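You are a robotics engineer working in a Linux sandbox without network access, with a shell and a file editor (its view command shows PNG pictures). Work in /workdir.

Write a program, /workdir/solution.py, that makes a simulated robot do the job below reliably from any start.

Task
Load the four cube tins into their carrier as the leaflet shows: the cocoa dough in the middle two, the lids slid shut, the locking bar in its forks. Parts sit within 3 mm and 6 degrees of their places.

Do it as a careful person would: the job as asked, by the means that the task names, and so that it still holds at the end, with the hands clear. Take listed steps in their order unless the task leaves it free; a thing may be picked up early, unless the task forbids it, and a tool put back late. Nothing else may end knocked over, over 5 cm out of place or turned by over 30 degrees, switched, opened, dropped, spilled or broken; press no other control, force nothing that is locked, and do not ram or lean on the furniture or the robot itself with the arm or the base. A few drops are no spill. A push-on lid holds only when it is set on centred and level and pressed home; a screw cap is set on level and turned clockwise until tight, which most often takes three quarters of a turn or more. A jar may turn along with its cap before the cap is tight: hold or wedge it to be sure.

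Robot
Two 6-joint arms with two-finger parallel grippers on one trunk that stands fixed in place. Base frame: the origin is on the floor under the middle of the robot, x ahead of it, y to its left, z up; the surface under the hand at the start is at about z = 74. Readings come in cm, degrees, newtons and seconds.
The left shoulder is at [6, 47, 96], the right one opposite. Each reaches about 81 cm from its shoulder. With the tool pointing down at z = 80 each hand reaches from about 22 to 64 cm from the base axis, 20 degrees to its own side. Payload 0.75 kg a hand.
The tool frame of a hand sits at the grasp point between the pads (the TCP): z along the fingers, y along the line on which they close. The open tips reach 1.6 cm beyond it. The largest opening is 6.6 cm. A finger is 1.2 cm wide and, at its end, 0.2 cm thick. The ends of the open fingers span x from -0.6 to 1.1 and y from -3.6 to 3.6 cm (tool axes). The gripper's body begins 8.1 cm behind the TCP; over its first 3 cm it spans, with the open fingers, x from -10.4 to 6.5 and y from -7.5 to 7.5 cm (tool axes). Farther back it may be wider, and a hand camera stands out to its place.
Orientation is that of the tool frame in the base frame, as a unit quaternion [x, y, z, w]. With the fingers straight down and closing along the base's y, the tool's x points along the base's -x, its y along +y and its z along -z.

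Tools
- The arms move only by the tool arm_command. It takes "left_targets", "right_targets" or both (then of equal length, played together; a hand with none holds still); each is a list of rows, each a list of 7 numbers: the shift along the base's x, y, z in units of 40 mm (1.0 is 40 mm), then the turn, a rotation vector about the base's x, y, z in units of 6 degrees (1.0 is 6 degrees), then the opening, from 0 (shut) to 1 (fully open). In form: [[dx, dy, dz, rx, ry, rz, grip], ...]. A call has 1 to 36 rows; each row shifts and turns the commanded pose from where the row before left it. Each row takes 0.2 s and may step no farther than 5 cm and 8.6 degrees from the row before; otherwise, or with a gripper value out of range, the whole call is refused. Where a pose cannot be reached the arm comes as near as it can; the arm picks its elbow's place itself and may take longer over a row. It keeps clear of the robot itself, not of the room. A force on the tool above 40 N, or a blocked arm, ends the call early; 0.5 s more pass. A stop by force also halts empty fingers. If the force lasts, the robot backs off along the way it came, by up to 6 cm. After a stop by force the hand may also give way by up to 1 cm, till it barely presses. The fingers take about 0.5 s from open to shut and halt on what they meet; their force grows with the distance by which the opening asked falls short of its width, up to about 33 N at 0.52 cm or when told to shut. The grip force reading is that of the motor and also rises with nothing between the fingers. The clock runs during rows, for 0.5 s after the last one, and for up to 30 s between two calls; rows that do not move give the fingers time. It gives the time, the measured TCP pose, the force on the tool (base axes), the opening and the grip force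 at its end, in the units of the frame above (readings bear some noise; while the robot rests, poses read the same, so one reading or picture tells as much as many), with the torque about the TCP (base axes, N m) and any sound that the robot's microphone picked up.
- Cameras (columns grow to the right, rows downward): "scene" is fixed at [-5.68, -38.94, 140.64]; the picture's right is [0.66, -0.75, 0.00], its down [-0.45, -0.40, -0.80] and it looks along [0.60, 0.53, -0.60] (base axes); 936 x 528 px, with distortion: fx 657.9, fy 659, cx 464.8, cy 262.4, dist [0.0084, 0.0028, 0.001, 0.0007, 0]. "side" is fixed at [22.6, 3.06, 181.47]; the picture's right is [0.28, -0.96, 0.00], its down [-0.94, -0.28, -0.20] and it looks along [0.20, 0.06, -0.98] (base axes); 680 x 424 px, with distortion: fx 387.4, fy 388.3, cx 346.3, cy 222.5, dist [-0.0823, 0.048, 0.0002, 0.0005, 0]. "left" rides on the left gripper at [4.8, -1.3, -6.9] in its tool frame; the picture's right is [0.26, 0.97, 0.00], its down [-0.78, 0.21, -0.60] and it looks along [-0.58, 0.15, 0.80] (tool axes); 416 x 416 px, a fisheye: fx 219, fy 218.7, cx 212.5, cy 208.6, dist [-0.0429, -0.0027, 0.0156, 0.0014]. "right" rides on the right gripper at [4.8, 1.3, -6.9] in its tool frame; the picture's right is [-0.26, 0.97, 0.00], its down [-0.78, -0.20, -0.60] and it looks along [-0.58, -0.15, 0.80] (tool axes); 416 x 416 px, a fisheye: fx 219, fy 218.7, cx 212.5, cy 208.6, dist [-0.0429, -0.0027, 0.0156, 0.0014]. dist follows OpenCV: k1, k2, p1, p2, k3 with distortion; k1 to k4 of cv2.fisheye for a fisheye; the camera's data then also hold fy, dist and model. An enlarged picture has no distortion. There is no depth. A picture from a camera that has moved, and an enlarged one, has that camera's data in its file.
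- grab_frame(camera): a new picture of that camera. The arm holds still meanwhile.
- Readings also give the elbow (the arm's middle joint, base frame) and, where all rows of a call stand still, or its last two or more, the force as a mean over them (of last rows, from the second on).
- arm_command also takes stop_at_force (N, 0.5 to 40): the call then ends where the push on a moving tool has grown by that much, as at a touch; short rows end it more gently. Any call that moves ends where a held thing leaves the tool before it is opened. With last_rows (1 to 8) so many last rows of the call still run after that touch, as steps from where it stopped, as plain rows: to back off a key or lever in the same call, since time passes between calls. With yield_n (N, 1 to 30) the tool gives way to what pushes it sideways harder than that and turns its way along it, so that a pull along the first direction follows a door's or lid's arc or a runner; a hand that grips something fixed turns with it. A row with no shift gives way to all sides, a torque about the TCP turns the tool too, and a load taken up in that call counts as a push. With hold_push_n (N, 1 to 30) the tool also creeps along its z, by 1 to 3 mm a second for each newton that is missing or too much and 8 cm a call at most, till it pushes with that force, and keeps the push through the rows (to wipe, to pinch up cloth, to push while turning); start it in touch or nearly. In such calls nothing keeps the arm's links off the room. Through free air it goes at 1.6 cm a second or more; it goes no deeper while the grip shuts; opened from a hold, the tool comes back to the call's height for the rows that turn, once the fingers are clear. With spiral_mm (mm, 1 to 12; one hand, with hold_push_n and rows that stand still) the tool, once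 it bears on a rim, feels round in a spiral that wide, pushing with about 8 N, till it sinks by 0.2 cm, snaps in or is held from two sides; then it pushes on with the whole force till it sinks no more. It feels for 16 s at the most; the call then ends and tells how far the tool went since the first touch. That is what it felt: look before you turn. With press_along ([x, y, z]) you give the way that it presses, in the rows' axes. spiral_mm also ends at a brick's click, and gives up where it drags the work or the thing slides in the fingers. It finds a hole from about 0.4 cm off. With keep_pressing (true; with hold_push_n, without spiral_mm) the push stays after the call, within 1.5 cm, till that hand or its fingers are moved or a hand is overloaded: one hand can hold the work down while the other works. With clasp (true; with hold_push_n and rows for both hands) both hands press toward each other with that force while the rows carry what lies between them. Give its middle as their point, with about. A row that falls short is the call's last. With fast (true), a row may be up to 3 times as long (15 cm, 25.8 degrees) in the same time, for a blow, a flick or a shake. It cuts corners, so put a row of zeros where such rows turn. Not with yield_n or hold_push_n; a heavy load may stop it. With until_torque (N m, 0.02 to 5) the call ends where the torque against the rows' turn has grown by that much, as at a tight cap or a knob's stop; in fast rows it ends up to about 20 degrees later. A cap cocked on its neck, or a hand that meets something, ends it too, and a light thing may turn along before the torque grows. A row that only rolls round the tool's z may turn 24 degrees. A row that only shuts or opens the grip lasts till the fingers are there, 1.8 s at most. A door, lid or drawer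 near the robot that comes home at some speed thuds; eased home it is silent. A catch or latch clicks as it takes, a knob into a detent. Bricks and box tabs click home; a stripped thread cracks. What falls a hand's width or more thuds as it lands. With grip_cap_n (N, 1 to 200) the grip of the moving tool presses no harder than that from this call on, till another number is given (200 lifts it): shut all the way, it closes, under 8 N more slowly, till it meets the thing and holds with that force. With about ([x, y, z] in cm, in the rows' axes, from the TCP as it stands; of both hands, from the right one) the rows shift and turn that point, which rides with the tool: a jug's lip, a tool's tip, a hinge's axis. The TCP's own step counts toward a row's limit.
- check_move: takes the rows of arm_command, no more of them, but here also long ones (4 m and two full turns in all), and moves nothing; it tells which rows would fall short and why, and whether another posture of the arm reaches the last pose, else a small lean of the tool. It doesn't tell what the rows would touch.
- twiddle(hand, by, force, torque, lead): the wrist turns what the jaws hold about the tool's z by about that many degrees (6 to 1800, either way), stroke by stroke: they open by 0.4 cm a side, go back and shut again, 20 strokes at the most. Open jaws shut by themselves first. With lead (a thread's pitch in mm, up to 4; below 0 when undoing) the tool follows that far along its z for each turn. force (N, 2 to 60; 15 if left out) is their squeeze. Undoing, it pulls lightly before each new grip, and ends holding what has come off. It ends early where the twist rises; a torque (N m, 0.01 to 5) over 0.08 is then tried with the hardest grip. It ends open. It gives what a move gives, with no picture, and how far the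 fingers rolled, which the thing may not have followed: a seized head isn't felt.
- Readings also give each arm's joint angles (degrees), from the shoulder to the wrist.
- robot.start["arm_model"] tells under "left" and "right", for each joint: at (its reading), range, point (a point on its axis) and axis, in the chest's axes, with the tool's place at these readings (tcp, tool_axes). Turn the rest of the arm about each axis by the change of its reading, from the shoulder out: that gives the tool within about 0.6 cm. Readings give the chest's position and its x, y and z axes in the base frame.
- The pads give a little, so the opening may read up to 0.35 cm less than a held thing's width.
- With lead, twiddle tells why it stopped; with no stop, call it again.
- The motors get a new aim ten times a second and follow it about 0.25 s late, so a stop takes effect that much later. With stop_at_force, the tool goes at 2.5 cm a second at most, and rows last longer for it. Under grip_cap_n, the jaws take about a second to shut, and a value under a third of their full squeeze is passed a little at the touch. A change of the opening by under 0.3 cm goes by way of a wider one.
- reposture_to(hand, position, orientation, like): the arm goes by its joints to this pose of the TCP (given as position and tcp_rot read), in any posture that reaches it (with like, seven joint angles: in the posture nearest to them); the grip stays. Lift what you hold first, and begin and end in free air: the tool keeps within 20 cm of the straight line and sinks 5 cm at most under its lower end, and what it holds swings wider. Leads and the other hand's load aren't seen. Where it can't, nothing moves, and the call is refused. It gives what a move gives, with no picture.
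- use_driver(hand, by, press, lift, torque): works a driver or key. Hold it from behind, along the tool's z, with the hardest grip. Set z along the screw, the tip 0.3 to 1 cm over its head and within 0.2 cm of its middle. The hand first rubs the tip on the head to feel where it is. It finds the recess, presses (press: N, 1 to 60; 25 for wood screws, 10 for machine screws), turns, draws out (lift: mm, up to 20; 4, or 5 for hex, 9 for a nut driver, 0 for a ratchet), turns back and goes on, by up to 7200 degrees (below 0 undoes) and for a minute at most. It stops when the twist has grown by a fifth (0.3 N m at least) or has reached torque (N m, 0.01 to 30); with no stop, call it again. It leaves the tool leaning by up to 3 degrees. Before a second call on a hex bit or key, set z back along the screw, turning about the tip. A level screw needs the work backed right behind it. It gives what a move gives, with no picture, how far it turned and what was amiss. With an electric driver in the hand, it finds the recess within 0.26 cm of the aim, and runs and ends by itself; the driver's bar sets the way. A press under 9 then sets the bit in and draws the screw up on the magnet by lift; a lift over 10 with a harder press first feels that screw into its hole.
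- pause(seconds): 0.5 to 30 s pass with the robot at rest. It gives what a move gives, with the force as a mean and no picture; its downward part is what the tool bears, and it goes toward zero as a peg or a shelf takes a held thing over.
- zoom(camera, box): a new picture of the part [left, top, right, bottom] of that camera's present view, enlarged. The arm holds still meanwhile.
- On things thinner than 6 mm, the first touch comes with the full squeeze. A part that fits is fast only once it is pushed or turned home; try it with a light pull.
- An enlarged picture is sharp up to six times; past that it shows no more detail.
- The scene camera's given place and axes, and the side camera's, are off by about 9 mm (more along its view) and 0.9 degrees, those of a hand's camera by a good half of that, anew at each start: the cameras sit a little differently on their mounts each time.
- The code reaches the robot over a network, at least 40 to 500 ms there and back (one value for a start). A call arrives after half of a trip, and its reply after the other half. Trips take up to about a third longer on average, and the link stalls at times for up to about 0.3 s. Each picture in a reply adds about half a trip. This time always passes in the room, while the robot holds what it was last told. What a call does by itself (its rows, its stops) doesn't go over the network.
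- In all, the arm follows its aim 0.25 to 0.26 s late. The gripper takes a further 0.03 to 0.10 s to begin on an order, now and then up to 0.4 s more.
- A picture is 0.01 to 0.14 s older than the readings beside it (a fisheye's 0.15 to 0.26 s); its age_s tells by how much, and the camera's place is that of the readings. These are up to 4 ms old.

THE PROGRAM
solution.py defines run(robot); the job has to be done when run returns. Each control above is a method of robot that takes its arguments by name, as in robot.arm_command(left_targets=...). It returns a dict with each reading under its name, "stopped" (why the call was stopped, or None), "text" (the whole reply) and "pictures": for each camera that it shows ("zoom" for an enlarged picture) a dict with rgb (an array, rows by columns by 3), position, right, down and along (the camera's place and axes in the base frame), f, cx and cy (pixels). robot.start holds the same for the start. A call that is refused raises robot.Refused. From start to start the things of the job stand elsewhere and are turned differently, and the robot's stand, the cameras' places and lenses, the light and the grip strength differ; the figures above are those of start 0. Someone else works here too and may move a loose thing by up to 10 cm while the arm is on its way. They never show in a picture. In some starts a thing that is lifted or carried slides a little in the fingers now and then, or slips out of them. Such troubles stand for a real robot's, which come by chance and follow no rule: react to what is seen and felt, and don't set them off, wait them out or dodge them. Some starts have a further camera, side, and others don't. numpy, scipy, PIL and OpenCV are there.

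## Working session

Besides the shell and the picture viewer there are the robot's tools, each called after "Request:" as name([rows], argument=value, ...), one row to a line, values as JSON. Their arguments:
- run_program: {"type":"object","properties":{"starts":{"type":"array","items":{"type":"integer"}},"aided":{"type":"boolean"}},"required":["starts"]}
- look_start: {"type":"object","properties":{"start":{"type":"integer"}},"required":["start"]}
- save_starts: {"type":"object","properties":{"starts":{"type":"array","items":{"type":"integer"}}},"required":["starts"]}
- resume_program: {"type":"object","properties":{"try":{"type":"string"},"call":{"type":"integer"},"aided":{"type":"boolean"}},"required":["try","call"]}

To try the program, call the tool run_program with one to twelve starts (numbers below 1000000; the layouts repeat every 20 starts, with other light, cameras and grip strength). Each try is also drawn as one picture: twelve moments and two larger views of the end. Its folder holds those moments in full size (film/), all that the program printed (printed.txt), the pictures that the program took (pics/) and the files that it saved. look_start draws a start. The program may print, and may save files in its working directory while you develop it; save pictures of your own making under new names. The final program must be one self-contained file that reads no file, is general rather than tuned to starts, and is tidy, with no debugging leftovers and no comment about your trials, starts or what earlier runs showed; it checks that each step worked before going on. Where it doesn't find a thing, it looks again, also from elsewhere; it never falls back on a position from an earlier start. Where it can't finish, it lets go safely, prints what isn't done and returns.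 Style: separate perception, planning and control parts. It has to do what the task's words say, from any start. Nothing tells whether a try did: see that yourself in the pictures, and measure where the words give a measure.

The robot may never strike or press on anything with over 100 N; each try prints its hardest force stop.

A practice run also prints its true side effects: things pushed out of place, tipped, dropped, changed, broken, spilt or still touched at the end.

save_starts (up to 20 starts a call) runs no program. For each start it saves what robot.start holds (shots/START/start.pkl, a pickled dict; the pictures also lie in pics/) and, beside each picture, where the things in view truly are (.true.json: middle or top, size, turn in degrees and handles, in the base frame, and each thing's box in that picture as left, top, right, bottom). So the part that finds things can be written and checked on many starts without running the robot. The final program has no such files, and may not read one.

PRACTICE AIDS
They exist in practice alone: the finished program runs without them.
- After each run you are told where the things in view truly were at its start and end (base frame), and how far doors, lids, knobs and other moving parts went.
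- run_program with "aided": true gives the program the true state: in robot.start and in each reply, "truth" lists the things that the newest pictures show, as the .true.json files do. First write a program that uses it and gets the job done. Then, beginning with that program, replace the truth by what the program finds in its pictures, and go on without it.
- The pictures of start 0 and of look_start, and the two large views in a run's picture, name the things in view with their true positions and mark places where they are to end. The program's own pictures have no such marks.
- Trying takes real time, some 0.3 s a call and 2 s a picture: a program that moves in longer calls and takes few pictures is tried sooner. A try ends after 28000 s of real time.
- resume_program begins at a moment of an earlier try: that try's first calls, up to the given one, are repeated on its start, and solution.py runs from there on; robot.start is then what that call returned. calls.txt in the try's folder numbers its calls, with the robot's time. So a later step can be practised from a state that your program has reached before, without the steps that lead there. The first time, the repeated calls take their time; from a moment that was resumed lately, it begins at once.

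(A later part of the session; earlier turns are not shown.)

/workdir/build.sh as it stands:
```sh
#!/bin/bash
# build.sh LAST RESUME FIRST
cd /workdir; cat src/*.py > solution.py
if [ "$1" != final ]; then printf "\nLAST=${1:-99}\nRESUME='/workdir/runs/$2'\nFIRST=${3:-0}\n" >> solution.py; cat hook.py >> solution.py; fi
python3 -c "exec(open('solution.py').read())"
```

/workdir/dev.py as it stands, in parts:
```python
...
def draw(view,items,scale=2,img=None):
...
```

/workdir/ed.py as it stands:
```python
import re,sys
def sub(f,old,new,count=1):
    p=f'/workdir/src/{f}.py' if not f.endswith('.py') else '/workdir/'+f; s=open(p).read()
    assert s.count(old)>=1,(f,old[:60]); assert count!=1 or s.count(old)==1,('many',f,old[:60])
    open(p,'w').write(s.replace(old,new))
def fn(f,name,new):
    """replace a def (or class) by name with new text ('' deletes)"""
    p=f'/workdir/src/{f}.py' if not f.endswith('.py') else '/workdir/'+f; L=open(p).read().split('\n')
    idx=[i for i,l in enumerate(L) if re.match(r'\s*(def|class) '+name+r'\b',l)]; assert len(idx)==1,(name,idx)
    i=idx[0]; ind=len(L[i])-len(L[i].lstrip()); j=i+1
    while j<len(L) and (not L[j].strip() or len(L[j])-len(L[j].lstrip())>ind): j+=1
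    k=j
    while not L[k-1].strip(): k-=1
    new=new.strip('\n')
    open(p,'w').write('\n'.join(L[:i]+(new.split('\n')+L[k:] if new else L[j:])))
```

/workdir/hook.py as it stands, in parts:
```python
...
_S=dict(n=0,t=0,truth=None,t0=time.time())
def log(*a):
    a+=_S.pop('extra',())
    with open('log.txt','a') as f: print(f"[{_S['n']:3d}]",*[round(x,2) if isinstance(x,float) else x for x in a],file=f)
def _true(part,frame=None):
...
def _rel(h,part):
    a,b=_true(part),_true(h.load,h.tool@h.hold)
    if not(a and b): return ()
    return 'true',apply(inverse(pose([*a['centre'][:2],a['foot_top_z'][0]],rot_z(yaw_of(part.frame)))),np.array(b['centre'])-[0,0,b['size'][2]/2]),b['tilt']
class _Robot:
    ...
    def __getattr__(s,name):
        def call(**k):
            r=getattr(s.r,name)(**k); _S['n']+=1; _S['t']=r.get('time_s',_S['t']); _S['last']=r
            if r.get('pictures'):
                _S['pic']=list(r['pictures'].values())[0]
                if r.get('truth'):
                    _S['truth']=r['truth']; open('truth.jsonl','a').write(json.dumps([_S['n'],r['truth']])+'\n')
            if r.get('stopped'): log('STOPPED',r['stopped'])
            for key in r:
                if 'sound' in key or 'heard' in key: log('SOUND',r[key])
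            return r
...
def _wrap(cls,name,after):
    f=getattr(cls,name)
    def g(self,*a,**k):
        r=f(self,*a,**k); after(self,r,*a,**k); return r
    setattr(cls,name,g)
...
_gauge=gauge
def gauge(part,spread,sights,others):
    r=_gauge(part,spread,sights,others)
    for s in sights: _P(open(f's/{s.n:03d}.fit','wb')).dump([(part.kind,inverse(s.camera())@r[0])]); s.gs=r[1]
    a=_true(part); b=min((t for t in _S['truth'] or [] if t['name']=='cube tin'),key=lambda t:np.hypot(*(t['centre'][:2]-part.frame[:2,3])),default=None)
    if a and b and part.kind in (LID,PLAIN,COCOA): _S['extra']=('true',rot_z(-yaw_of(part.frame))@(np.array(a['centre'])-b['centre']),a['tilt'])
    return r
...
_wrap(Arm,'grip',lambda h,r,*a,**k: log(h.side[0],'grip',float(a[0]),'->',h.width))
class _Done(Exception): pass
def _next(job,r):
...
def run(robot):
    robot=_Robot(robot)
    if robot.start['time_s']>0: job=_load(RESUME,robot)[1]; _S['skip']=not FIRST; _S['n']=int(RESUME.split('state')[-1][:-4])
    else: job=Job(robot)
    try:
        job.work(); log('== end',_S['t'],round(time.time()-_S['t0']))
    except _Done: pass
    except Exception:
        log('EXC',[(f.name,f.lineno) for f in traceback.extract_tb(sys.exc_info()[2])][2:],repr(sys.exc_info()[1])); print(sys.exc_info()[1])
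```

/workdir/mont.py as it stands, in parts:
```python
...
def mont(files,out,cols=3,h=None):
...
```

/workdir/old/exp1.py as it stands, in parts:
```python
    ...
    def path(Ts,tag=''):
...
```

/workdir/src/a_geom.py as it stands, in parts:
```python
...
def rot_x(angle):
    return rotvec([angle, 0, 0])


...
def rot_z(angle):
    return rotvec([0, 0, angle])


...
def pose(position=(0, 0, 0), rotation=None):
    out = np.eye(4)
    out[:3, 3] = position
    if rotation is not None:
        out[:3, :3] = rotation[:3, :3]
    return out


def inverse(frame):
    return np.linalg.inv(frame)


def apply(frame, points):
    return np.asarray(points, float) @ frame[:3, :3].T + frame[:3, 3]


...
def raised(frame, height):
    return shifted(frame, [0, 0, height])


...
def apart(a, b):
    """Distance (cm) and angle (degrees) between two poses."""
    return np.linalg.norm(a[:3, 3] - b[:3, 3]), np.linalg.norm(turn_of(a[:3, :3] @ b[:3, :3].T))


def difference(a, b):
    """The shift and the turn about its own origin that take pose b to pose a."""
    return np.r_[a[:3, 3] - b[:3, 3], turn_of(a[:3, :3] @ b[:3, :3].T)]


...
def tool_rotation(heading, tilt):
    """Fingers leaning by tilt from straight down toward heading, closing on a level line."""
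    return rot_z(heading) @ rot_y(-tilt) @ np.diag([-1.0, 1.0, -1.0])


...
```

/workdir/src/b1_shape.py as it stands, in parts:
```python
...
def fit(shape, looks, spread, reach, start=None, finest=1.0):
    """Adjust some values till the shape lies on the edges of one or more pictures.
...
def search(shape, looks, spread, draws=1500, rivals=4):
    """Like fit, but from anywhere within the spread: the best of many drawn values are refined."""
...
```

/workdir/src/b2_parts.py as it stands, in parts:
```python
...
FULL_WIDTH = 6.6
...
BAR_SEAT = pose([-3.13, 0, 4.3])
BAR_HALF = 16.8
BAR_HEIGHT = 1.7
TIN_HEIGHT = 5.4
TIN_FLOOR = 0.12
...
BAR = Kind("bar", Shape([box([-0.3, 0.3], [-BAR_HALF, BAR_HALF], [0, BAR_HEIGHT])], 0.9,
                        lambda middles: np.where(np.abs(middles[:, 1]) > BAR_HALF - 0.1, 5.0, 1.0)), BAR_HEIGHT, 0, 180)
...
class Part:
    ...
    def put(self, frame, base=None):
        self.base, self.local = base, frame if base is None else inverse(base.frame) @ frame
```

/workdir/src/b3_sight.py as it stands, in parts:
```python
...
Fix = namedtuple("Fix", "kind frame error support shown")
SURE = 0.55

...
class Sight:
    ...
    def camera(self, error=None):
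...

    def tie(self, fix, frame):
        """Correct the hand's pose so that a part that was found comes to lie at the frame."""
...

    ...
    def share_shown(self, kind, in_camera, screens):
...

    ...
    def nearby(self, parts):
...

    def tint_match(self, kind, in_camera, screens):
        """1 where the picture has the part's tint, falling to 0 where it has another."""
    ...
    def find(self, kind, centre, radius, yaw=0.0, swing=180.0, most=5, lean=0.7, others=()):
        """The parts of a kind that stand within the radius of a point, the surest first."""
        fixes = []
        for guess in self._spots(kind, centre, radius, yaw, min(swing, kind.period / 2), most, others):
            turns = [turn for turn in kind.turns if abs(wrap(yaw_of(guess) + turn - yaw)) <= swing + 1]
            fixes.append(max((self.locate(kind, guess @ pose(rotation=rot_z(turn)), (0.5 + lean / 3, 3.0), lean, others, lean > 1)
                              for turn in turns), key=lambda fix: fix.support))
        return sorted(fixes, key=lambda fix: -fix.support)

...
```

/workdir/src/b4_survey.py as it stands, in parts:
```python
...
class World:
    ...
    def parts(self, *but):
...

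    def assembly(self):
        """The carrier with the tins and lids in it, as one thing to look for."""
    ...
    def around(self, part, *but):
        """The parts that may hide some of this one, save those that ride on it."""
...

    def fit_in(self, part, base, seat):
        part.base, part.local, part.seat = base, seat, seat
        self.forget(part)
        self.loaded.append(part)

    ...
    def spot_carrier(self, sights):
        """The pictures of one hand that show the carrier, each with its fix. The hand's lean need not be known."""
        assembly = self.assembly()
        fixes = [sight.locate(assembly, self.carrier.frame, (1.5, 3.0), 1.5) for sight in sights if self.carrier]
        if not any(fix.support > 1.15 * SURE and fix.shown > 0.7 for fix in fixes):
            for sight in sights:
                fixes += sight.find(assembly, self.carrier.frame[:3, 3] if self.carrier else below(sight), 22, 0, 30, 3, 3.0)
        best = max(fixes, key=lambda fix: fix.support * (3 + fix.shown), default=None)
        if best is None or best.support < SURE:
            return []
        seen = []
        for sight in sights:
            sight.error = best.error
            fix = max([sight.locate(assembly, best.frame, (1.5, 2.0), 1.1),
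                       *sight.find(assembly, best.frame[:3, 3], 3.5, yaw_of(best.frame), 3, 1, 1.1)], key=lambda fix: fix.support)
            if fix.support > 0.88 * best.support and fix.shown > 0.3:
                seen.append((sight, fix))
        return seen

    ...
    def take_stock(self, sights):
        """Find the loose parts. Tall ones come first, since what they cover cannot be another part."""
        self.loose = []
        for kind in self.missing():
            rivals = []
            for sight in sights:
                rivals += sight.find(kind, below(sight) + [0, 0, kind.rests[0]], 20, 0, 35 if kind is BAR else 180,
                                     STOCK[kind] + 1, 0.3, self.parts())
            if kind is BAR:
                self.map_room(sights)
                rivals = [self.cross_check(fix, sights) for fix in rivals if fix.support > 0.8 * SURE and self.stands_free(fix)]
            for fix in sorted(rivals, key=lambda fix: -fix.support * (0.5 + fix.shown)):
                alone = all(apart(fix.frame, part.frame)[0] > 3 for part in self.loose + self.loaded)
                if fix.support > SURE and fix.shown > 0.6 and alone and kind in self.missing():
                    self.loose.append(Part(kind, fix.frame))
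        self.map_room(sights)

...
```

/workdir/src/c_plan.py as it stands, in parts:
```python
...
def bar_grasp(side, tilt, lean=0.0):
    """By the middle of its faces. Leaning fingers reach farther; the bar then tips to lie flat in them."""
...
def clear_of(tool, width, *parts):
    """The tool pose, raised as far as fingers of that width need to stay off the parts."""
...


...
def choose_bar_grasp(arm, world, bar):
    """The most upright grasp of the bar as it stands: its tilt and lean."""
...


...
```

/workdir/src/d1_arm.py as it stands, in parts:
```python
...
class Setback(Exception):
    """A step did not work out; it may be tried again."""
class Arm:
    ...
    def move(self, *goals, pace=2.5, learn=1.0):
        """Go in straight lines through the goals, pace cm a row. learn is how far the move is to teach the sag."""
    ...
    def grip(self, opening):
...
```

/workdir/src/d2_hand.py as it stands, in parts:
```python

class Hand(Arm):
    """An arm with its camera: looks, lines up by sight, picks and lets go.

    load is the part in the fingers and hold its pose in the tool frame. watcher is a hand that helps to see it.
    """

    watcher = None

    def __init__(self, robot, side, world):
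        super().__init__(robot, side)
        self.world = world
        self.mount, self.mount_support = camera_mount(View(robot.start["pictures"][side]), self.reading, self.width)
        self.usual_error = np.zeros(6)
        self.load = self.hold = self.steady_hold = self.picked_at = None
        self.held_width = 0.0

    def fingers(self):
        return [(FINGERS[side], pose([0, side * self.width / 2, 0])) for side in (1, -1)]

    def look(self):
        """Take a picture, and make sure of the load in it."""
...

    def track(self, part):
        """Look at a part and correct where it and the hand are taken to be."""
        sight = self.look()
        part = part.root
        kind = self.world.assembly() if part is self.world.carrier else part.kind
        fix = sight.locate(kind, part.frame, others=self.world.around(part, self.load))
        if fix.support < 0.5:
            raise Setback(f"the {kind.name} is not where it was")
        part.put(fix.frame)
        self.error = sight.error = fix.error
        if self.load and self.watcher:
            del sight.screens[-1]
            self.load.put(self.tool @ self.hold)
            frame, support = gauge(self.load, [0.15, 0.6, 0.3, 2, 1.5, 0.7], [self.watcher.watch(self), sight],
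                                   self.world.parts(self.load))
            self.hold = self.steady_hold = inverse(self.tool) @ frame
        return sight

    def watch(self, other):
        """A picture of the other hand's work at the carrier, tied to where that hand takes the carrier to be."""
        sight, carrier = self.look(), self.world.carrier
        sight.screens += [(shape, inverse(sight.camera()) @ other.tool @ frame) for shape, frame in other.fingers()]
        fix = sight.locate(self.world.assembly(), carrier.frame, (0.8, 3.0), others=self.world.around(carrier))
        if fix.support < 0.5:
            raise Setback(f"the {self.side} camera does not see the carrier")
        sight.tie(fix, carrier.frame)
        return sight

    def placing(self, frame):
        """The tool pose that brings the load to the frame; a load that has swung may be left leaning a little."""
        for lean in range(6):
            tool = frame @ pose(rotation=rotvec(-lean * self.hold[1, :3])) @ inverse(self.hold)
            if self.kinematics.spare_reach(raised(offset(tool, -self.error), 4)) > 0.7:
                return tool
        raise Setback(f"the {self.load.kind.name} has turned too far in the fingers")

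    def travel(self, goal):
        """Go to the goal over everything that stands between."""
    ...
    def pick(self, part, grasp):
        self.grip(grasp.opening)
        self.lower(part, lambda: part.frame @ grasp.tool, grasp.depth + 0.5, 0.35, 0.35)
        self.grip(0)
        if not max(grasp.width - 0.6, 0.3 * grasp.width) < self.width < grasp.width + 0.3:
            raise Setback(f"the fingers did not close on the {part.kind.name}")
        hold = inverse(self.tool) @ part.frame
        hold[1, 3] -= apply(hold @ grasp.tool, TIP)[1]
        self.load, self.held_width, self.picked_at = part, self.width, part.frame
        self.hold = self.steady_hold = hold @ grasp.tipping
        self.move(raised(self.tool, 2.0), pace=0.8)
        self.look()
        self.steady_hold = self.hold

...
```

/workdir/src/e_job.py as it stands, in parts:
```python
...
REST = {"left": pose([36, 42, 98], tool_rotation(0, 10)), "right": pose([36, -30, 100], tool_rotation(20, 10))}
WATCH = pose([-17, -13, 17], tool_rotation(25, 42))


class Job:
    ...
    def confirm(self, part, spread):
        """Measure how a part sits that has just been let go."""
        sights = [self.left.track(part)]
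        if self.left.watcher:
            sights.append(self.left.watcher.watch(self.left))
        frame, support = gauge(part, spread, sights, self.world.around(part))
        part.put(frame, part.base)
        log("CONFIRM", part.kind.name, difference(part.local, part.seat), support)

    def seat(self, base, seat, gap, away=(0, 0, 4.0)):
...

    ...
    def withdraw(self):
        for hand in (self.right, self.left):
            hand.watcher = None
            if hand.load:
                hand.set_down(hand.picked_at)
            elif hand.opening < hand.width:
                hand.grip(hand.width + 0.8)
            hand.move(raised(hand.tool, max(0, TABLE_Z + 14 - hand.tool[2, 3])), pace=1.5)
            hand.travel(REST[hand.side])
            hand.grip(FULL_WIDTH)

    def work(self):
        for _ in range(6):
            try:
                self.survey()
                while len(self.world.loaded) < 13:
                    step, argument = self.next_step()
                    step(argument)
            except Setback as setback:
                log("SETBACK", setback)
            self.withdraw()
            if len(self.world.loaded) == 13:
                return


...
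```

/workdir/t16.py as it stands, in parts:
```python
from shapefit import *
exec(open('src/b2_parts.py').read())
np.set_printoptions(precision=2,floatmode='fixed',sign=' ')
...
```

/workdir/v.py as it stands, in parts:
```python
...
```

View /workdir/pics/a.png

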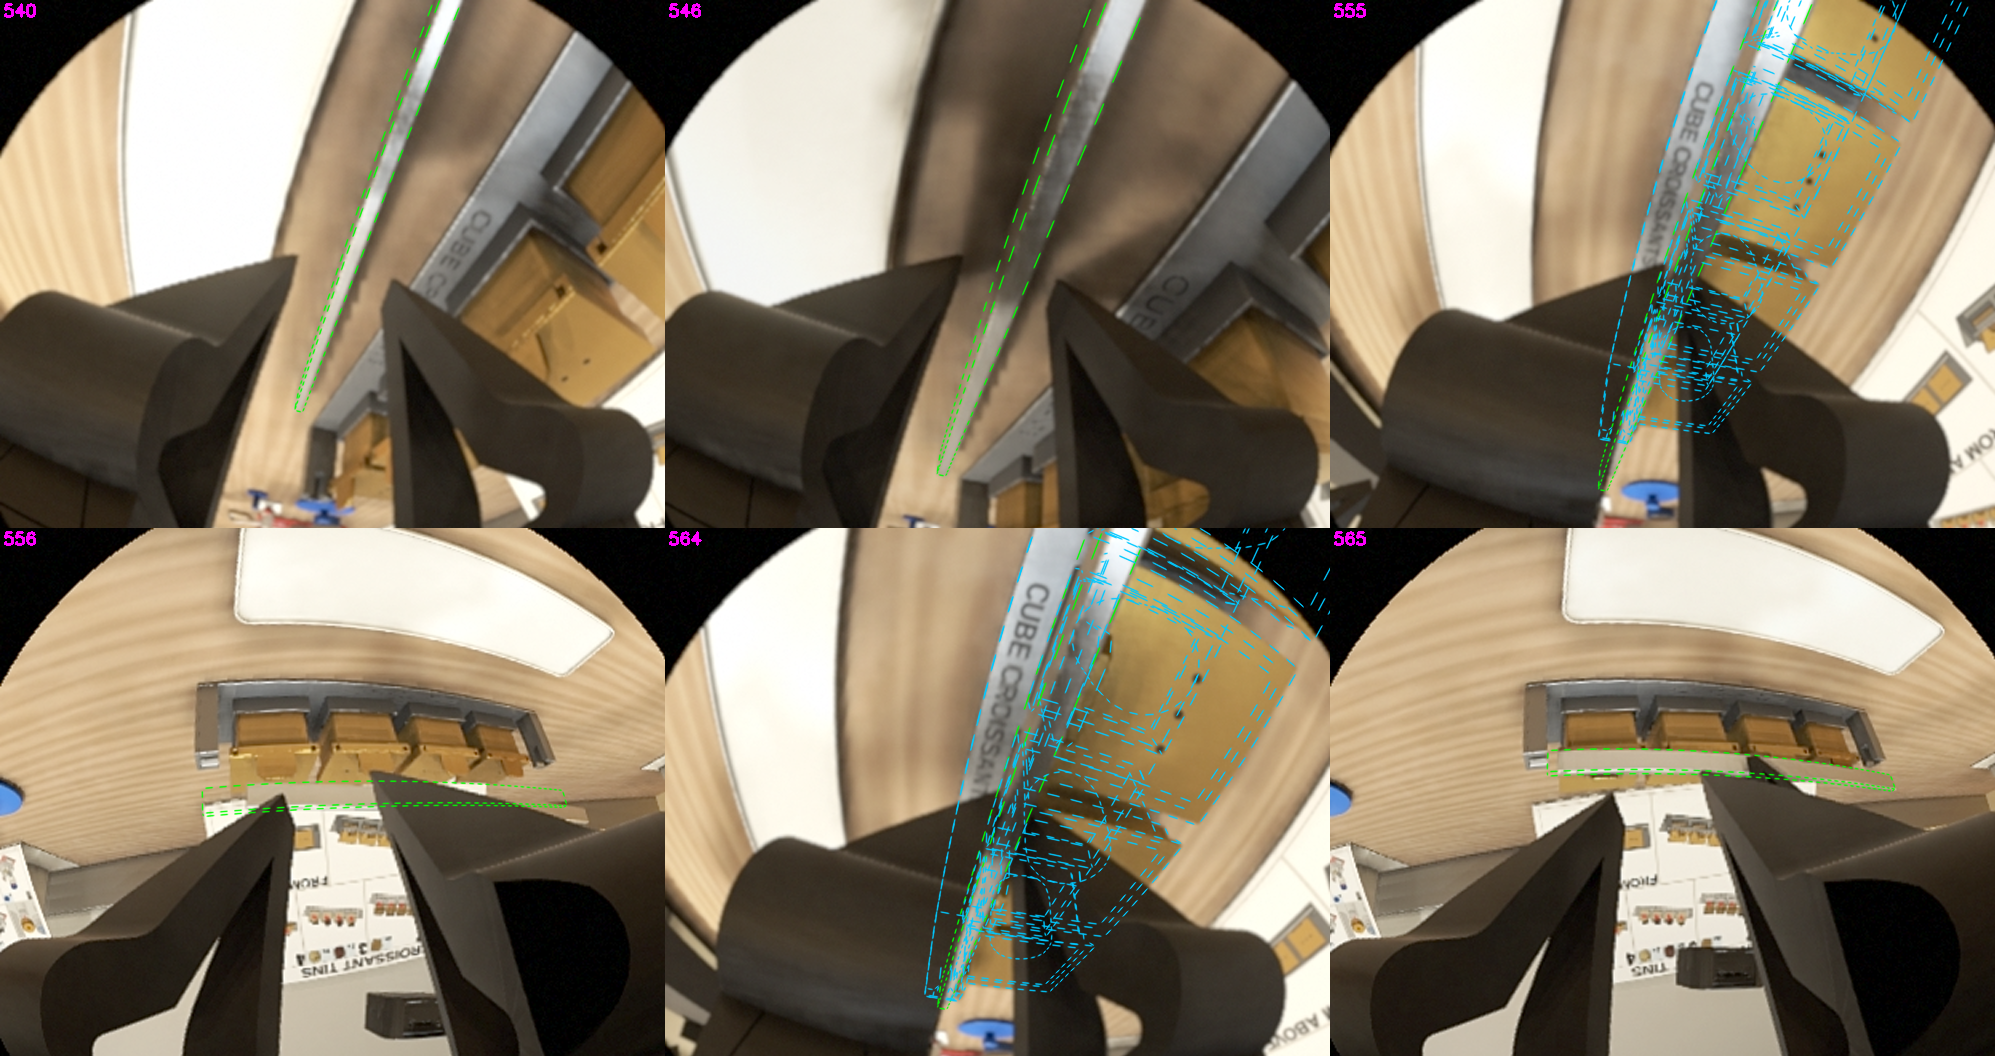

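```bash
cd /workdir && cp -r src src_028 && cat > e1.py <<'EOF'
from ed import *
fn('b3_sight','locate','''
    def locate(self, kind, guess, spread=(0.5, 0.5, 3.0), lean=0.7, others=(), wide=True):
        """Fit a part that stands near the guess; the hand's height and lean are corrected along with it."""
        def state(values):
            return (guess @ pose([values[0], values[1], 0], rot_z(values[2])),
                    self.error + [0, 0, values[3], values[4], values[5], 0])

        def place(values):
            frame, error = state(values)
            return inverse(self.camera(error)) @ frame

        spreads = [*spread[:2], spread[2] if kind.period > 1 else 0.01, 0.3, lean, lean]
        looks = [(self.view, place, self.screens + self.nearby(others))]
        values, support = search(kind.shape, looks, spreads) if wide else fit(kind.shape, looks, spreads, 6)
        return Fix(kind, *state(values), support * self.tint_match(kind, place(values), looks[0][2]),
                   self.share_shown(kind, place(values), looks[0][2]))
''')
sub('b3_sight','''        fixes = []
        for guess''','''        fixes, spread = [], (0.5 + lean / 3, 0.5 + lean / 3, 3.0)
        for guess''')
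sub('b3_sight','(0.5 + lean / 3, 3.0), lean, others, lean > 1)','spread, lean, others, lean > 1)')
sub('b4_survey','(1.5, 3.0), 1.5)','(1.5, 1.5, 3.0), 1.5)')
sub('b4_survey','(1.5, 2.0), 1.1)','(1.5, 1.5, 2.0), 1.1)')
sub('b4_survey','20, 0, 35 if kind is BAR else 180,','20, 0, 180,')
fn('d2_hand','track','''
    def track(self, part):
        """Look at a part and correct where it and the hand are taken to be."""
        sight = self.look()
        part = part.root
        kind = self.world.assembly() if part is self.world.carrier else part.kind
        fix = sight.locate(kind, part.frame, (0.5, 0.03 if kind is BAR else 0.5, 3.0), others=self.world.around(part, self.load))
        if fix.support < 0.5:
            raise Setback(f"the {kind.name} is not where it was")
        part.put(fix.frame)
        self.error = sight.error = fix.error
        return sight
''')
fn('d2_hand','watch','''
    def watch(self, other):
        """Pictures of the other hand's work at the carrier, tied to where that hand takes the carrier to be."""
        carrier, sights = self.world.carrier, []
        for post in sorted((carrier.frame @ post for post in WATCH_POSTS), key=lambda post: apart(post, self.tool)[0]):
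            if apart(post, self.tool)[0] > 2:
                self.travel(post)
            sight = self.look()
            sight.screens += [(shape, inverse(sight.camera()) @ other.tool @ frame) for shape, frame in other.fingers()]
            fix = sight.locate(self.world.assembly(), carrier.frame, (0.8, 0.8, 3.0), others=self.world.around(carrier))
            if fix.support < 0.5:
                raise Setback(f"the {self.side} camera does not see the carrier")
            sight.tie(fix, carrier.frame)
            sights.append(sight)
        return sights
''')
sub('d2_hand',''' watcher is a hand that helps to see it.
    """

    watcher = None
''','''
    """
''')
sub('d2_hand','''

class Hand(Arm):''','''

WATCH_POSTS = pose([-17, -12, 17], tool_rotation(25, 52)), pose([-3.5, -20.5, 17], tool_rotation(70, 38))


class Hand(Arm):''')
sub('e_job','''WATCH = pose([-17, -13, 17], tool_rotation(25, 42))
''','')
sub('e_job','''        if self.left.watcher:
            sights.append(self.left.watcher.watch(self.left))
''','')
sub('e_job','''            hand.watcher = None
''','')
open('src/c_plan.py','a').write('''

def bar_between(ends):
    """The bar's pose relative to its seat, from how far its right and left end lie from their places."""
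    across, _, up = np.degrees((ends[1] - ends[0]) / (2 * BAR_HALF))
    return pose(ends.mean(0), rot_z(-across) @ rot_x(up))
''')
sub('b2_parts','''BAR_HEIGHT = 1.7
''','''BAR_ENDS = np.array([[0, -BAR_HALF, 0], [0, BAR_HALF, 0]])
BAR_HEIGHT = 1.7
''')
fn('e_job','lock','''
    def watch_bar(self):
        """How far the held bar's two ends lie from their places."""
        hand, bar = self.left, self.left.load
        bar.put(hand.tool @ hand.hold)
        frame, support = gauge(bar, [0.3, 0.8, 0.3, 3, 1.5, 1], self.right.watch(hand), self.world.parts(bar))
        if support < 0.4 or hand.width < 0.6 * hand.held_width:
            raise Setback("the bar is not seen in the fingers")
        hand.hold = hand.steady_hold = inverse(hand.tool) @ frame
        return apply(inverse(self.world.carrier.frame @ BAR_SEAT) @ frame, BAR_ENDS) - BAR_ENDS

    def steer_bar(self, ends, within=np.inf, learn=0.7):
        """Move the held bar till its ends lie as given, and tell where they are."""
        for attempt in range(6):
            goal = self.left.placing(self.world.carrier.frame @ BAR_SEAT @ bar_between(ends))
            self.left.move(clear_of(goal, 1.4, *self.world.loaded), pace=0.3, learn=learn)
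            seen = self.watch_bar()
            if (np.abs(seen - ends) < np.multiply(within, 1 + 0.2 * attempt)).all():
                break
        return seen

    def lock(self, bar):
        """Bring the bar down behind the lids' tabs, set its right end in against the fork's wall, then its left."""
        hand, carrier = self.left, self.world.carrier
        self.right.grip(FULL_WIDTH)
        hand.pick(bar, bar_grasp(-90, *choose_bar_grasp(hand, self.world, bar)))
        ends = np.array([[-0.7, 0.5, 5.2], [-0.8, 0.5, 6.6]])
        hand.travel(raised(hand.placing(carrier.frame @ BAR_SEAT @ bar_between(ends)), 1.5))
        hand.track(carrier)
        self.watch_bar()
        self.steer_bar(ends, [0.3, 0.4, 1.0])
        ends[:, 2] = 3.0, 4.4
        self.steer_bar(ends, [0.3, 0.3, 0.5])
        for end, levels in enumerate((((2.7, 4.3), (1.2, 2.8)), ((1.0, 2.6), (1.2, 1.2)))):
            for probe in (-0.05, -0.05, -0.3, 0.15, -0.15):
                ends[end, 0], ends[:, 2] = probe, levels[0]
                self.steer_bar(ends, np.roll([[0.15, 0.25, 0.4], [0.4, 0.25, 0.5]], end, 0), 0.7 - 0.3 * end)
                ends[:, 2] = levels[1]
                if self.steer_bar(ends, learn=0)[:end + 1, 2].max() < 1.75:
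                    break
            else:
                raise Setback("the bar does not go into its forks")
            ends[:, 1] = -0.2
        self.seat(carrier, BAR_SEAT, 0.9)
        frame, support = gauge(bar, [0.3, 0.3, 0.8, 2.5, 3, 1], self.right.watch(hand), self.world.parts(bar))
        log("CONFIRM bar", apply(inverse(self.world.carrier.frame @ BAR_SEAT) @ frame, BAR_ENDS).ravel() - BAR_ENDS.ravel(), support)
''')
sub('hook.py','''class _Done(Exception)''','''def _wb(job,r):
    h=job.left; log('  bar',r[0],r[1],'%.2f'%_S['gs'],*_rel(h,job.world.carrier))
_wrap(Job,'watch_bar',_wb)
_sb=Job.steer_bar
def _steer(job,ends,*a,**k): log('steer',ends[0],ends[1]); return _sb(job,ends,*a,**k)
Job.steer_bar=_steer
class _Done(Exception)''')
sub('hook.py','''    r=_gauge(part,spread,sights,others)
''','''    r=_gauge(part,spread,sights,others); _S['gs']=r[1]
''')
EOF
python3 e1.py && ./build.sh 99 028_start2/state537.pkl 1 && echo ok
```

```text
ok
```

Request:
resume_program(try="028_start2", call=537, aided=true)

```text
start 2: the program ran to its end; ended at 1579 s after 286 calls; force stops 2, the hardest at 40 N; side effects: none; picture: runs/029_start2/film.png
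truly, at the start (base frame, cm): tin carrier middle [57.6, 17.1, 77.2], turned -98.0 degrees; cube tin middle [43.0, 39.6, 76.7], turned -119.0 degrees; frozen plain dough roll middle [44.8, 29.1, 76.4], turned -97.0 degrees; sliding lid middle [42.1, -1.3, 75.4], turned -93.0 degrees; cube tin middle [39.8, 50.1, 76.7], turned -54.0 degrees; frozen cocoa dough roll middle [43.1, 15.2, 76.4], turned -27.0 degrees; sliding lid middle [38.9, -16.7, 75.4], turned -88.0 degrees; cube tin middle [65.0, 45.0, 76.7], turned -110.0 degrees; frozen cocoa dough roll middle [42.2, 8.3, 76.4], turned 43.0 degrees; sliding lid middle [54.0, -6.7, 75.4], turned -98.0 degrees; cube tin middle [56.2, 44.0, 76.7], turned -88.0 degrees; frozen plain dough roll middle [43.9, 22.1, 76.4], turned 113.0 degrees; sliding lid middle [65.7, -14.7, 75.4], turned -112.0 degrees; locking bar middle [71.0, 22.9, 74.8], turned -95.0 degrees; dough tray middle [43.5, 18.7, 74.4], turned -97.0 degrees; valve cage middle [46.5, -28.5, 75.5], turned -90.0 degrees
truly, at the end (base frame, cm): tin carrier middle [58.1, 16.9, 77.2], turned -98.0 degrees; cube tin middle [58.1, 13.0, 77.1], turned -98.0 degrees; frozen plain dough roll middle [57.2, 5.4, 76.7], turned -129.0 degrees; sliding lid middle [56.9, 5.4, 80.5], turned -98.0 degrees; cube tin middle [57.0, 5.4, 77.1], turned -98.0 degrees; frozen cocoa dough roll middle [58.1, 13.0, 76.7], turned -61.0 degrees; sliding lid middle [58.0, 12.9, 80.5], turned -98.0 degrees; cube tin middle [60.4, 28.0, 77.1], turned -98.0 degrees; sliding lid middle [59.2, 20.4, 80.5], turned -98.0 degrees; cube tin middle [59.3, 20.5, 77.1], turned -98.0 degrees; frozen plain dough roll middle [60.3, 27.9, 76.7], turned 80.0 degrees; sliding lid middle [60.3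, 27.9, 80.5], turned -98.0 degrees; locking bar middle [51.1, 22.5, 74.8], turned -92.0 degrees; valve cage middle [46.5, -28.5, 75.5], turned -90.0 degrees; filling spout middle [45.9, -40.7, 76.7], turned -90.0 degrees; valve ball middle [48.5, -36.1, 75.5], turned -90.0 degrees
```

```bash
cd /workdir && ./lg 029_start2 537 625 | cut -c1-200; grep -c . runs/029_start2/log.txt; grep 'SETBACK\|STOP' runs/029_start2/log.txt
```

```text
029_start2
[553] survey missing []
[553] == lock t 903.5 real 849
[554] r grip 6.6 -> 6.56
[555] l grip 2.6 -> 2.58
[557] l bar .62 tip [-1.04 .39 4.18]
[559] l bar .64 tip [-.29 -.02 3.59]
[561] l bar .55 tip [.05 .08 2.43]
[563] l bar .63 tip [-.20 -.03 1.44]
[567] l bar .60 tip [.27 .12 .48]
[568] STOPPED stopped in row 1 (left hand): the force on the tool passed its limit at 40 N (the readings are from after the stop); the commanded pose is now the measured one
[568] SETBACK the left arm was stopped: stopped in row 1 (left hand): the force on the tool passed its limit at 40 N (the readings are from after the stop); the commanded pose is now the measured one
[571] r grip 6.6 -> 6.56
[572] l grip 1.81 -> 1.85
[575] l grip 6.6 -> 6.61
[591] survey missing []
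[591] == lock t 1002.6 real 925
[592] r grip 6.6 -> 6.56
[593] l grip 2.6 -> 2.62
[595] l bar .80 tip [.35 .22 4.86]
[597] l bar .63 tip [-.11 -.01 3.47]
[599] l bar .59 tip [-.03 -.01 2.98]
[601] l bar .60 tip [-.14 .20 .55]
[602] l grip .0 -> .53
[606] l carrier .75 load [-3.70 .36 11.23 1.32 -.27 .88] .67 true [-3.89 .32 11.65] 4
[610] bar [-.33 .58 6.52] [-1.14 .52 8.35] .64 true [-3.79 .33 11.65] 4
[610] steer [-.70 .50 5.20] [-.80 .50 6.60]
[614] SETBACK the right camera does not see the carrier
[617] r grip 6.6 -> 6.56
[619] HOLD bar dtip [-.14 .09 .47] turn [.95 -5.19 .81] .58
[622] l grip 2.53 -> 2.53
[624] l bar .76 tip [.31 .18 4.71]
100
[568] STOPPED stopped in row 1 (left hand): the force on the tool passed its limit at 40 N (the readings are from after the stop); the commanded pose is now the measured one
[568] SETBACK the left arm was stopped: stopped in row 1 (left hand): the force on the tool passed its limit at 40 N (the readings are from after the stop); the commanded pose is now the measured one
[614] SETBACK the right camera does not see the carrier
[670] SETBACK the right camera does not see the carrier
[720] SETBACK the right camera does not see the carrier
[772] SETBACK the right camera does not see the carrier
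[816] STOPPED stopped in row 1 (left hand): the force on the tool passed its limit at 40 N (the readings are from after the stop); the commanded pose is now the measured one
[816] SETBACK the left arm was stopped: stopped in row 1 (left hand): the force on the tool passed its limit at 40 N (the readings are from after the stop); the commanded pose is now the measured one
```

```bash
cd /workdir && ./lg 029_start2 557 602 1 | cut -c1-200; sed -n '560,570p' runs/029_start2/calls.txt | cut -c1-200; SC=1.4 C=3 CROP="(0,0,416,330)" python3 v.py 029_start2 567 608 610 612 614 670
```

```text
029_start2
[557] l bar {51.0 23.3 -3.3 sh .74 de [-.17 .82 -.00] } .62 tip [-1.04 .39 4.18]
[559] l bar {51.1 23.3 -2.8 sh .72 de [.31 -.49 .16] } .64 tip [-.29 -.02 3.59]
[561] l bar {51.0 23.3 -2.9 sh .72 de [-.20 .76 .43] } .55 tip [.05 .08 2.43]
[563] l bar {51.2 23.3 -2.8 sh .71 de [.44 -.34 .21] } .63 tip [-.20 -.03 1.44]
[567] l bar {51.1 23.3 -3.2 sh .71 de [.03 1.41 .70] } .60 tip [.27 .12 .48]
[568] STOPPED stopped in row 1 (left hand): the force on the tool passed its limit at 40 N (the readings are from after the stop); the commanded pose is now the measured one
[568] SETBACK the left arm was stopped: stopped in row 1 (left hand): the force on the tool passed its limit at 40 N (the readings are from after the stop); the commanded pose is now the measured one
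[571] r grip 6.6 -> 6.56
[572] l grip 1.81 -> 1.85
[575] l grip 6.6 -> 6.61
[591] survey missing []
[591] == lock t 1002.6 real 925
[592] r grip 6.6 -> 6.56
[593] l grip 2.6 -> 2.62
[595] l bar {50.9 23.1 -2.9 sh .72 de [-.05 1.02 .71] } .80 tip [.35 .22 4.86]
[597] l bar {51.0 23.1 -2.2 sh .71 de [.28 -.36 .46] } .63 tip [-.11 -.01 3.47]
[599] l bar {51.1 23.1 -2.2 sh .71 de [.33 -.37 .50] } .59 tip [-.03 -.01 2.98]
[601] l bar {51.1 23.1 -2.9 sh .72 de [.12 1.56 .23] } .60 tip [-.14 .20 .55]
[602] l grip .0 -> .53
560 942.8 s arm_command
561 943.0 s grab_frame
562 944.9 s arm_command
563 945.0 s grab_frame
564 946.5 s arm_command
565 949.4 s arm_command
566 951.3 s arm_command
567 951.4 s grab_frame
568 952.6 s arm_command
569 953.7 s arm_command
570 955.8 s arm_command
```

View /workdir/pics/a.png

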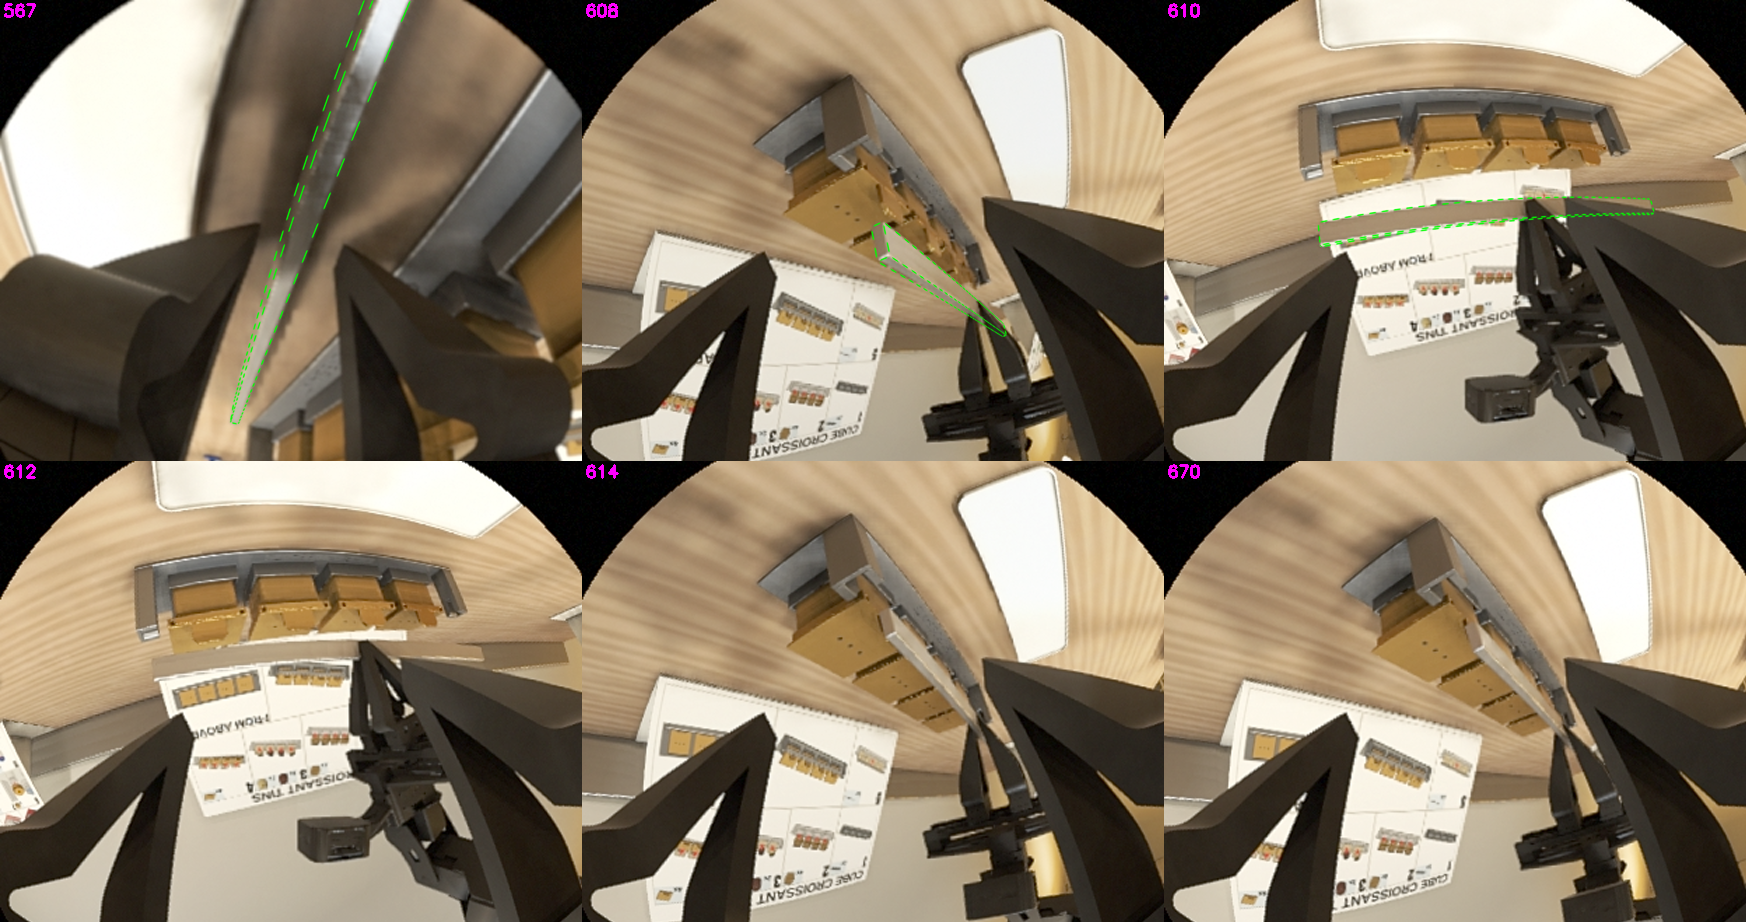

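```bash
cd /workdir && cat > t30.py <<'EOF'
from lib import *
for r,ns in (('029_start2',(557,559,561,563,567,595,597,599,601)),('028_start2',(19,21,23,25,27)),('028_start3',(19,21,23,25,27,531,533,535,537))):
  for n in ns:
    if not os.path.exists(f'runs/{r}/s/{n:03d}.pkl'): continue
    S,h=sight(r,n); W=h.world
    f=S.locate(W.assembly(),W.carrier.frame,others=W.around(W.carrier))
    print(r,n,'%.2f %.2f'%(f.support,f.shown),(f.error-h.usual_error)[2:5],difference(f.frame,W.carrier.frame)[[0,1,5]])
ims=[]
for n in (608,614,670,610,612):
    S,h=sight('029_start2',n); W=h.world
    for sp,lean in (((.8,.8,3),.7),((1.2,1.2,3),1.5)):
        f=S.locate(W.assembly(),W.carrier.frame,sp,lean,others=W.around(W.carrier))
        print(n,'%.2f %.2f'%(f.support,f.shown),(f.error-h.usual_error)[2:5],difference(f.frame,W.carrier.frame)[[0,1,5]])
    if n in(608,614): ims.append(draw(S.view,[(W.assembly().shape,inverse(S.camera(f.error))@f.frame)],4)[100:900,400:1250])
mont(ims,'pics/a.png',2)
EOF
python3 t30.py
```

```text
029_start2 557 0.64 0.54 [-0.17  1.06 -0.16] [ 0.09  0.11  0.60]
029_start2 559 0.61 0.55 [-0.17  0.94 -0.20] [ 0.11  0.14  0.56]
029_start2 561 0.60 0.55 [-0.14  1.02  0.19] [ 0.12  0.16  0.64]
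029_start2 563 0.59 0.47 [-0.17  0.96 -0.44] [ 0.17  0.16  0.43]
029_start2 567 0.60 0.50 [-0.32  0.45 -0.30] [ 0.02  0.38  1.05]
029_start2 595 0.61 0.59 [-0.20  0.82  0.38] [ 0.10  0.10  0.11]
029_start2 597 0.60 0.57 [-0.15  1.00  0.08] [ 0.23  0.09  0.21]
029_start2 599 0.61 0.55 [-0.15  1.04  0.06] [ 0.24  0.08  0.25]
029_start2 601 0.60 0.47 [-0.19  0.77 -0.23] [ 0.24  0.20  0.12]
028_start2 19 0.53 0.06 [-0.14  0.09 -0.06] [ 0.17 -0.04  1.23]
028_start2 21 0.39 0.06 [-0.03 -0.06 -0.02] [-0.04 -0.05 -0.68]
028_start2 23 0.22 0.08 [-0.10  0.09 -0.08] [ 0.06  0.14  0.22]
028_start2 25 0.24 0.08 [-0.12  0.05 -0.10] [ 0.07 -0.11  0.21]
028_start2 27 0.12 0.10 [-0.47  0.59 -0.81] [ 0.00 -0.07  0.29]
028_start3 19 0.63 0.18 [-0.50  0.10 -0.49] [ 0.45  0.41 -0.87]
028_start3 21 0.53 0.17 [-0.18  0.26 -0.75] [ 0.34  0.13 -1.14]
028_start3 23 0.53 0.12 [-0.43  0.10 -0.57] [ 0.35  0.20 -1.18]
028_start3 25 0.55 0.10 [ 0.01 -0.02  0.19] [ 0.42 -0.05 -0.34]
028_start3 531 0.65 0.45 [-0.29 -2.12 -0.74] [ 0.31  0.12 -0.52]
028_start3 533 0.60 0.43 [-0.01 -1.46 -0.36] [ 0.49  0.08 -0.96]
028_start3 535 0.64 0.43 [-0.31 -2.00 -0.54] [ 0.36  0.16 -0.43]
028_start3 537 0.64 0.36 [ 0.14 -1.22 -0.33] [ 0.70  0.05 -1.32]
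608 0.65 0.67 [-0.62  0.41  0.68] [ 1.92 -0.71 -2.15]
608 0.64 0.67 [-0.61  0.47  0.82] [ 1.90 -0.70 -2.16]
614 0.35 0.60 [-0.17 -0.20  0.20] [-0.45  0.05 -1.16]
614 0.61 0.87 [-0.68  0.74  0.89] [ 1.76 -0.63 -1.96]
670 0.41 0.67 [-0.25  0.25  1.71] [-0.51 -0.00 -3.61]
670 0.67 0.85 [-0.70  0.84  1.23] [ 1.67 -0.67 -1.98]
610 0.71 1.00 [ 0.79  2.88 -1.98] [ 0.72 -1.05 -0.23]
610 0.71 1.00 [ 0.53  3.04 -2.64] [ 0.85 -1.01 -0.48]
612 0.66 1.00 [ 0.78  2.15 -2.13] [ 0.67 -1.17  1.13]
612 0.73 1.00 [ 0.45  2.81 -2.91] [ 0.90 -1.05 -0.40]
```

View /workdir/pics/a.png

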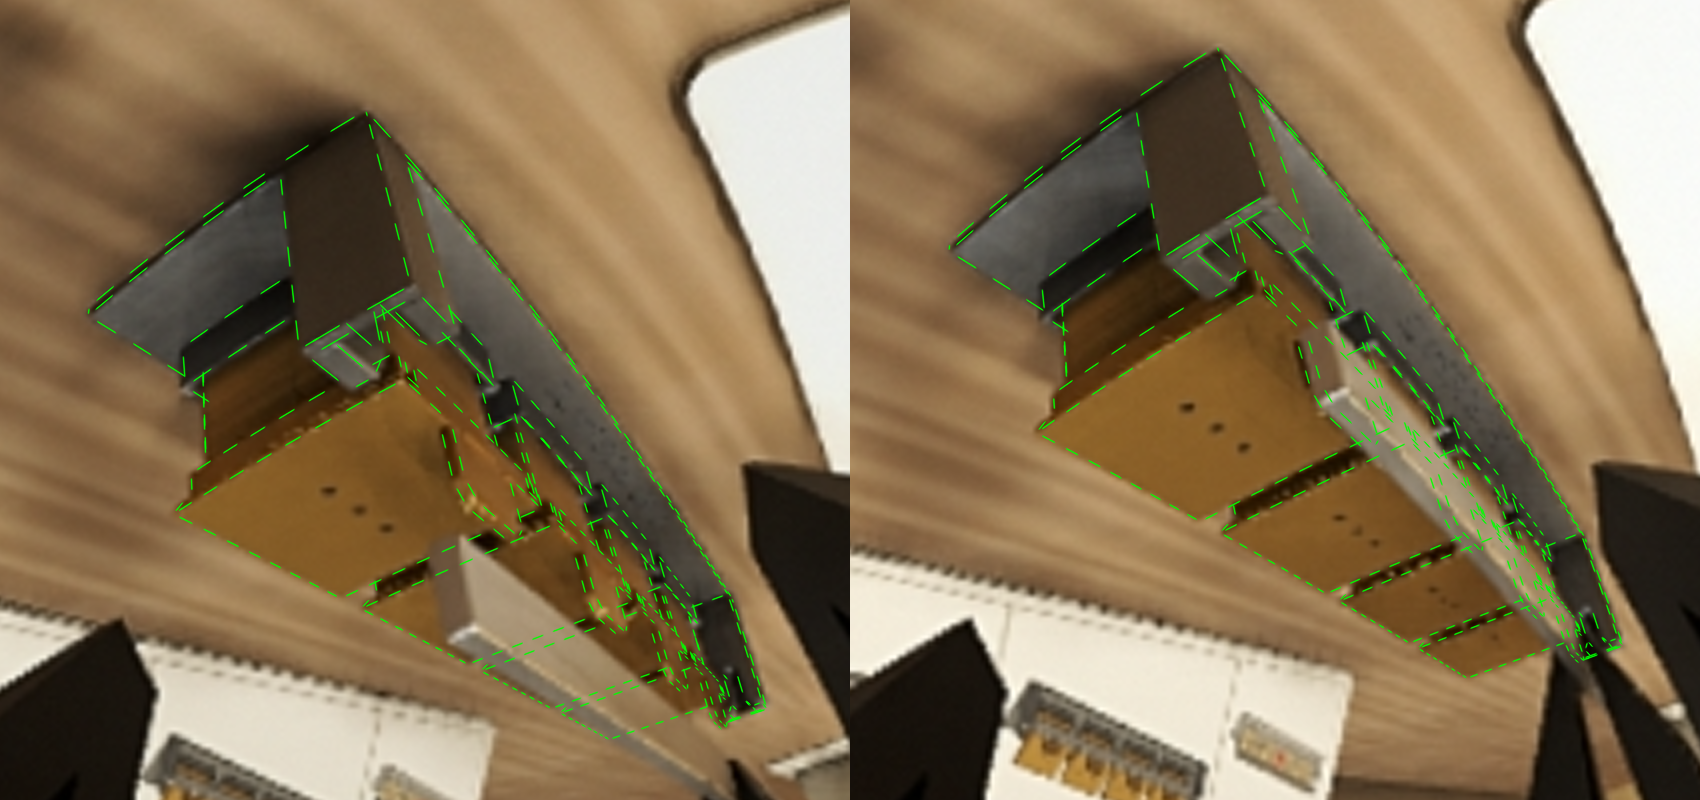

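```bash
cd /workdir && cat > e1.py <<'EOF'
from ed import *
sub('b3_sight','''spread=(0.5, 0.5, 3.0), lean=0.7, others=(), wide=True):''','''spread=Spread(), others=(), wide=True):''')
sub('b3_sight','''        spreads = [*spread[:2], spread[2] if kind.period > 1 else 0.01, 0.3, lean, lean]
''','''        spreads = [spread.x, spread.y, spread.yaw if kind.period > 1 else 0.01, spread.height, spread.lean, spread.lean]
''')
sub('b3_sight','''SURE = 0.55''','''Spread = namedtuple("Spread", "x y yaw lean height", defaults=[0.5, 0.5, 3.0, 0.7, 0.3])
SURE = 0.55''')
sub('b3_sight','(0.5 + lean / 3, 0.5 + lean / 3, 3.0)','Spread(0.5 + lean / 3, 0.5 + lean / 3, 3.0, lean)')
sub('b3_sight','spread, lean, others, lean > 1)','spread, others, lean > 1)')
sub('b4_survey','(1.5, 1.5, 3.0), 1.5)','Spread(1.5, 1.5, 3.0, 1.5))')
sub('b4_survey','(1.5, 1.5, 2.0), 1.1)','Spread(1.5, 1.5, 2.0, 1.1))')
fn('d2_hand','track','''
    def track(self, part):
        """Look at a part and correct where it and the hand are taken to be."""
        sight, part, spread = self.look(), part.root, Spread()
        if part.kind is BAR:  # its edges tell little of the hand's height, and nothing of the place along it
            spread, beside = Spread(y=0.03), self.world.locate(sight, self.world.carrier, Spread(0.8, 0.8, lean=1.5))
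            if beside.support > SURE and beside.shown > 0.3:
                sight.error, spread = beside.error, Spread(y=0.03, lean=0.3, height=0.05)
        fix = self.world.locate(sight, part, spread, self.load)
        if fix.support < 0.5:
            raise Setback(f"the {part.kind.name} is not where it was")
        part.put(fix.frame)
        self.error = sight.error = fix.error
        return sight
''')
fn('d2_hand','watch','''
    def watch(self, other):
        """Pictures of the other hand's work at the carrier, tied to where that hand takes the carrier to be."""
        carrier, sights = self.world.carrier, []
        self.posts.reverse()
        for post, error in self.posts:
            if apart(carrier.frame @ post, self.tool)[0] > 2:
                self.travel(carrier.frame @ post)
            sight = self.look()
            sight.error = sight.error + error
            sight.screens += [(shape, inverse(sight.camera()) @ other.tool @ frame) for shape, frame in other.fingers()]
            fix = max((self.world.locate(sight, carrier, Spread(size, size, 3.0, size + 0.3)) for size in (0.5, 1.2, 2.0)),
                      key=lambda fix: fix.support)
            if fix.support < 0.5:
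                raise Setback(f"the {self.side} camera does not see the carrier")
            sight.tie(fix, carrier.frame)
            error[:] = sight.error - self.usual_error
            sights.append(sight)
        return sights
''')
sub('d2_hand','''        self.held_width = 0.0
''','''        self.held_width = 0.0
        self.posts = [(post, np.zeros(6)) for post in WATCH_POSTS]
''')
sub('d2_hand','''0.35, 0.35)
        self.grip(0)
''','''0.35, 0.35)
        self.move(self.tool, learn=0)
        self.grip(0)
''')
sub('b4_survey','''    def fit_in(''','''    def locate(self, sight, part, spread, *but):
        return sight.locate(self.assembly() if part is self.carrier else part.kind, part.frame, spread, self.around(part, *but))

    def fit_in(''')
sub('hook.py','''    else: job=Job(robot)
''','''    else: job=Job(robot)
    for h in (job.left,job.right): h.posts=[(post, np.zeros(6)) for post in WATCH_POSTS]
''')
sub('hook.py',"log('STOPPED',r['stopped'])","log('STOPPED',r['stopped'][:90],r['left_force'])")
sub('hook.py',"def log(*a):\n","def log(*a):\n    a=tuple(str(x)[:70] if isinstance(x,Exception) else x for x in a)\n")
sub('e_job','for _ in range(6):\n            try','for _ in range(2):\n            try')
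EOF
python3 e1.py && ./build.sh 99 028_start2/state537.pkl 1 && echo ok
```

```text
ok
```

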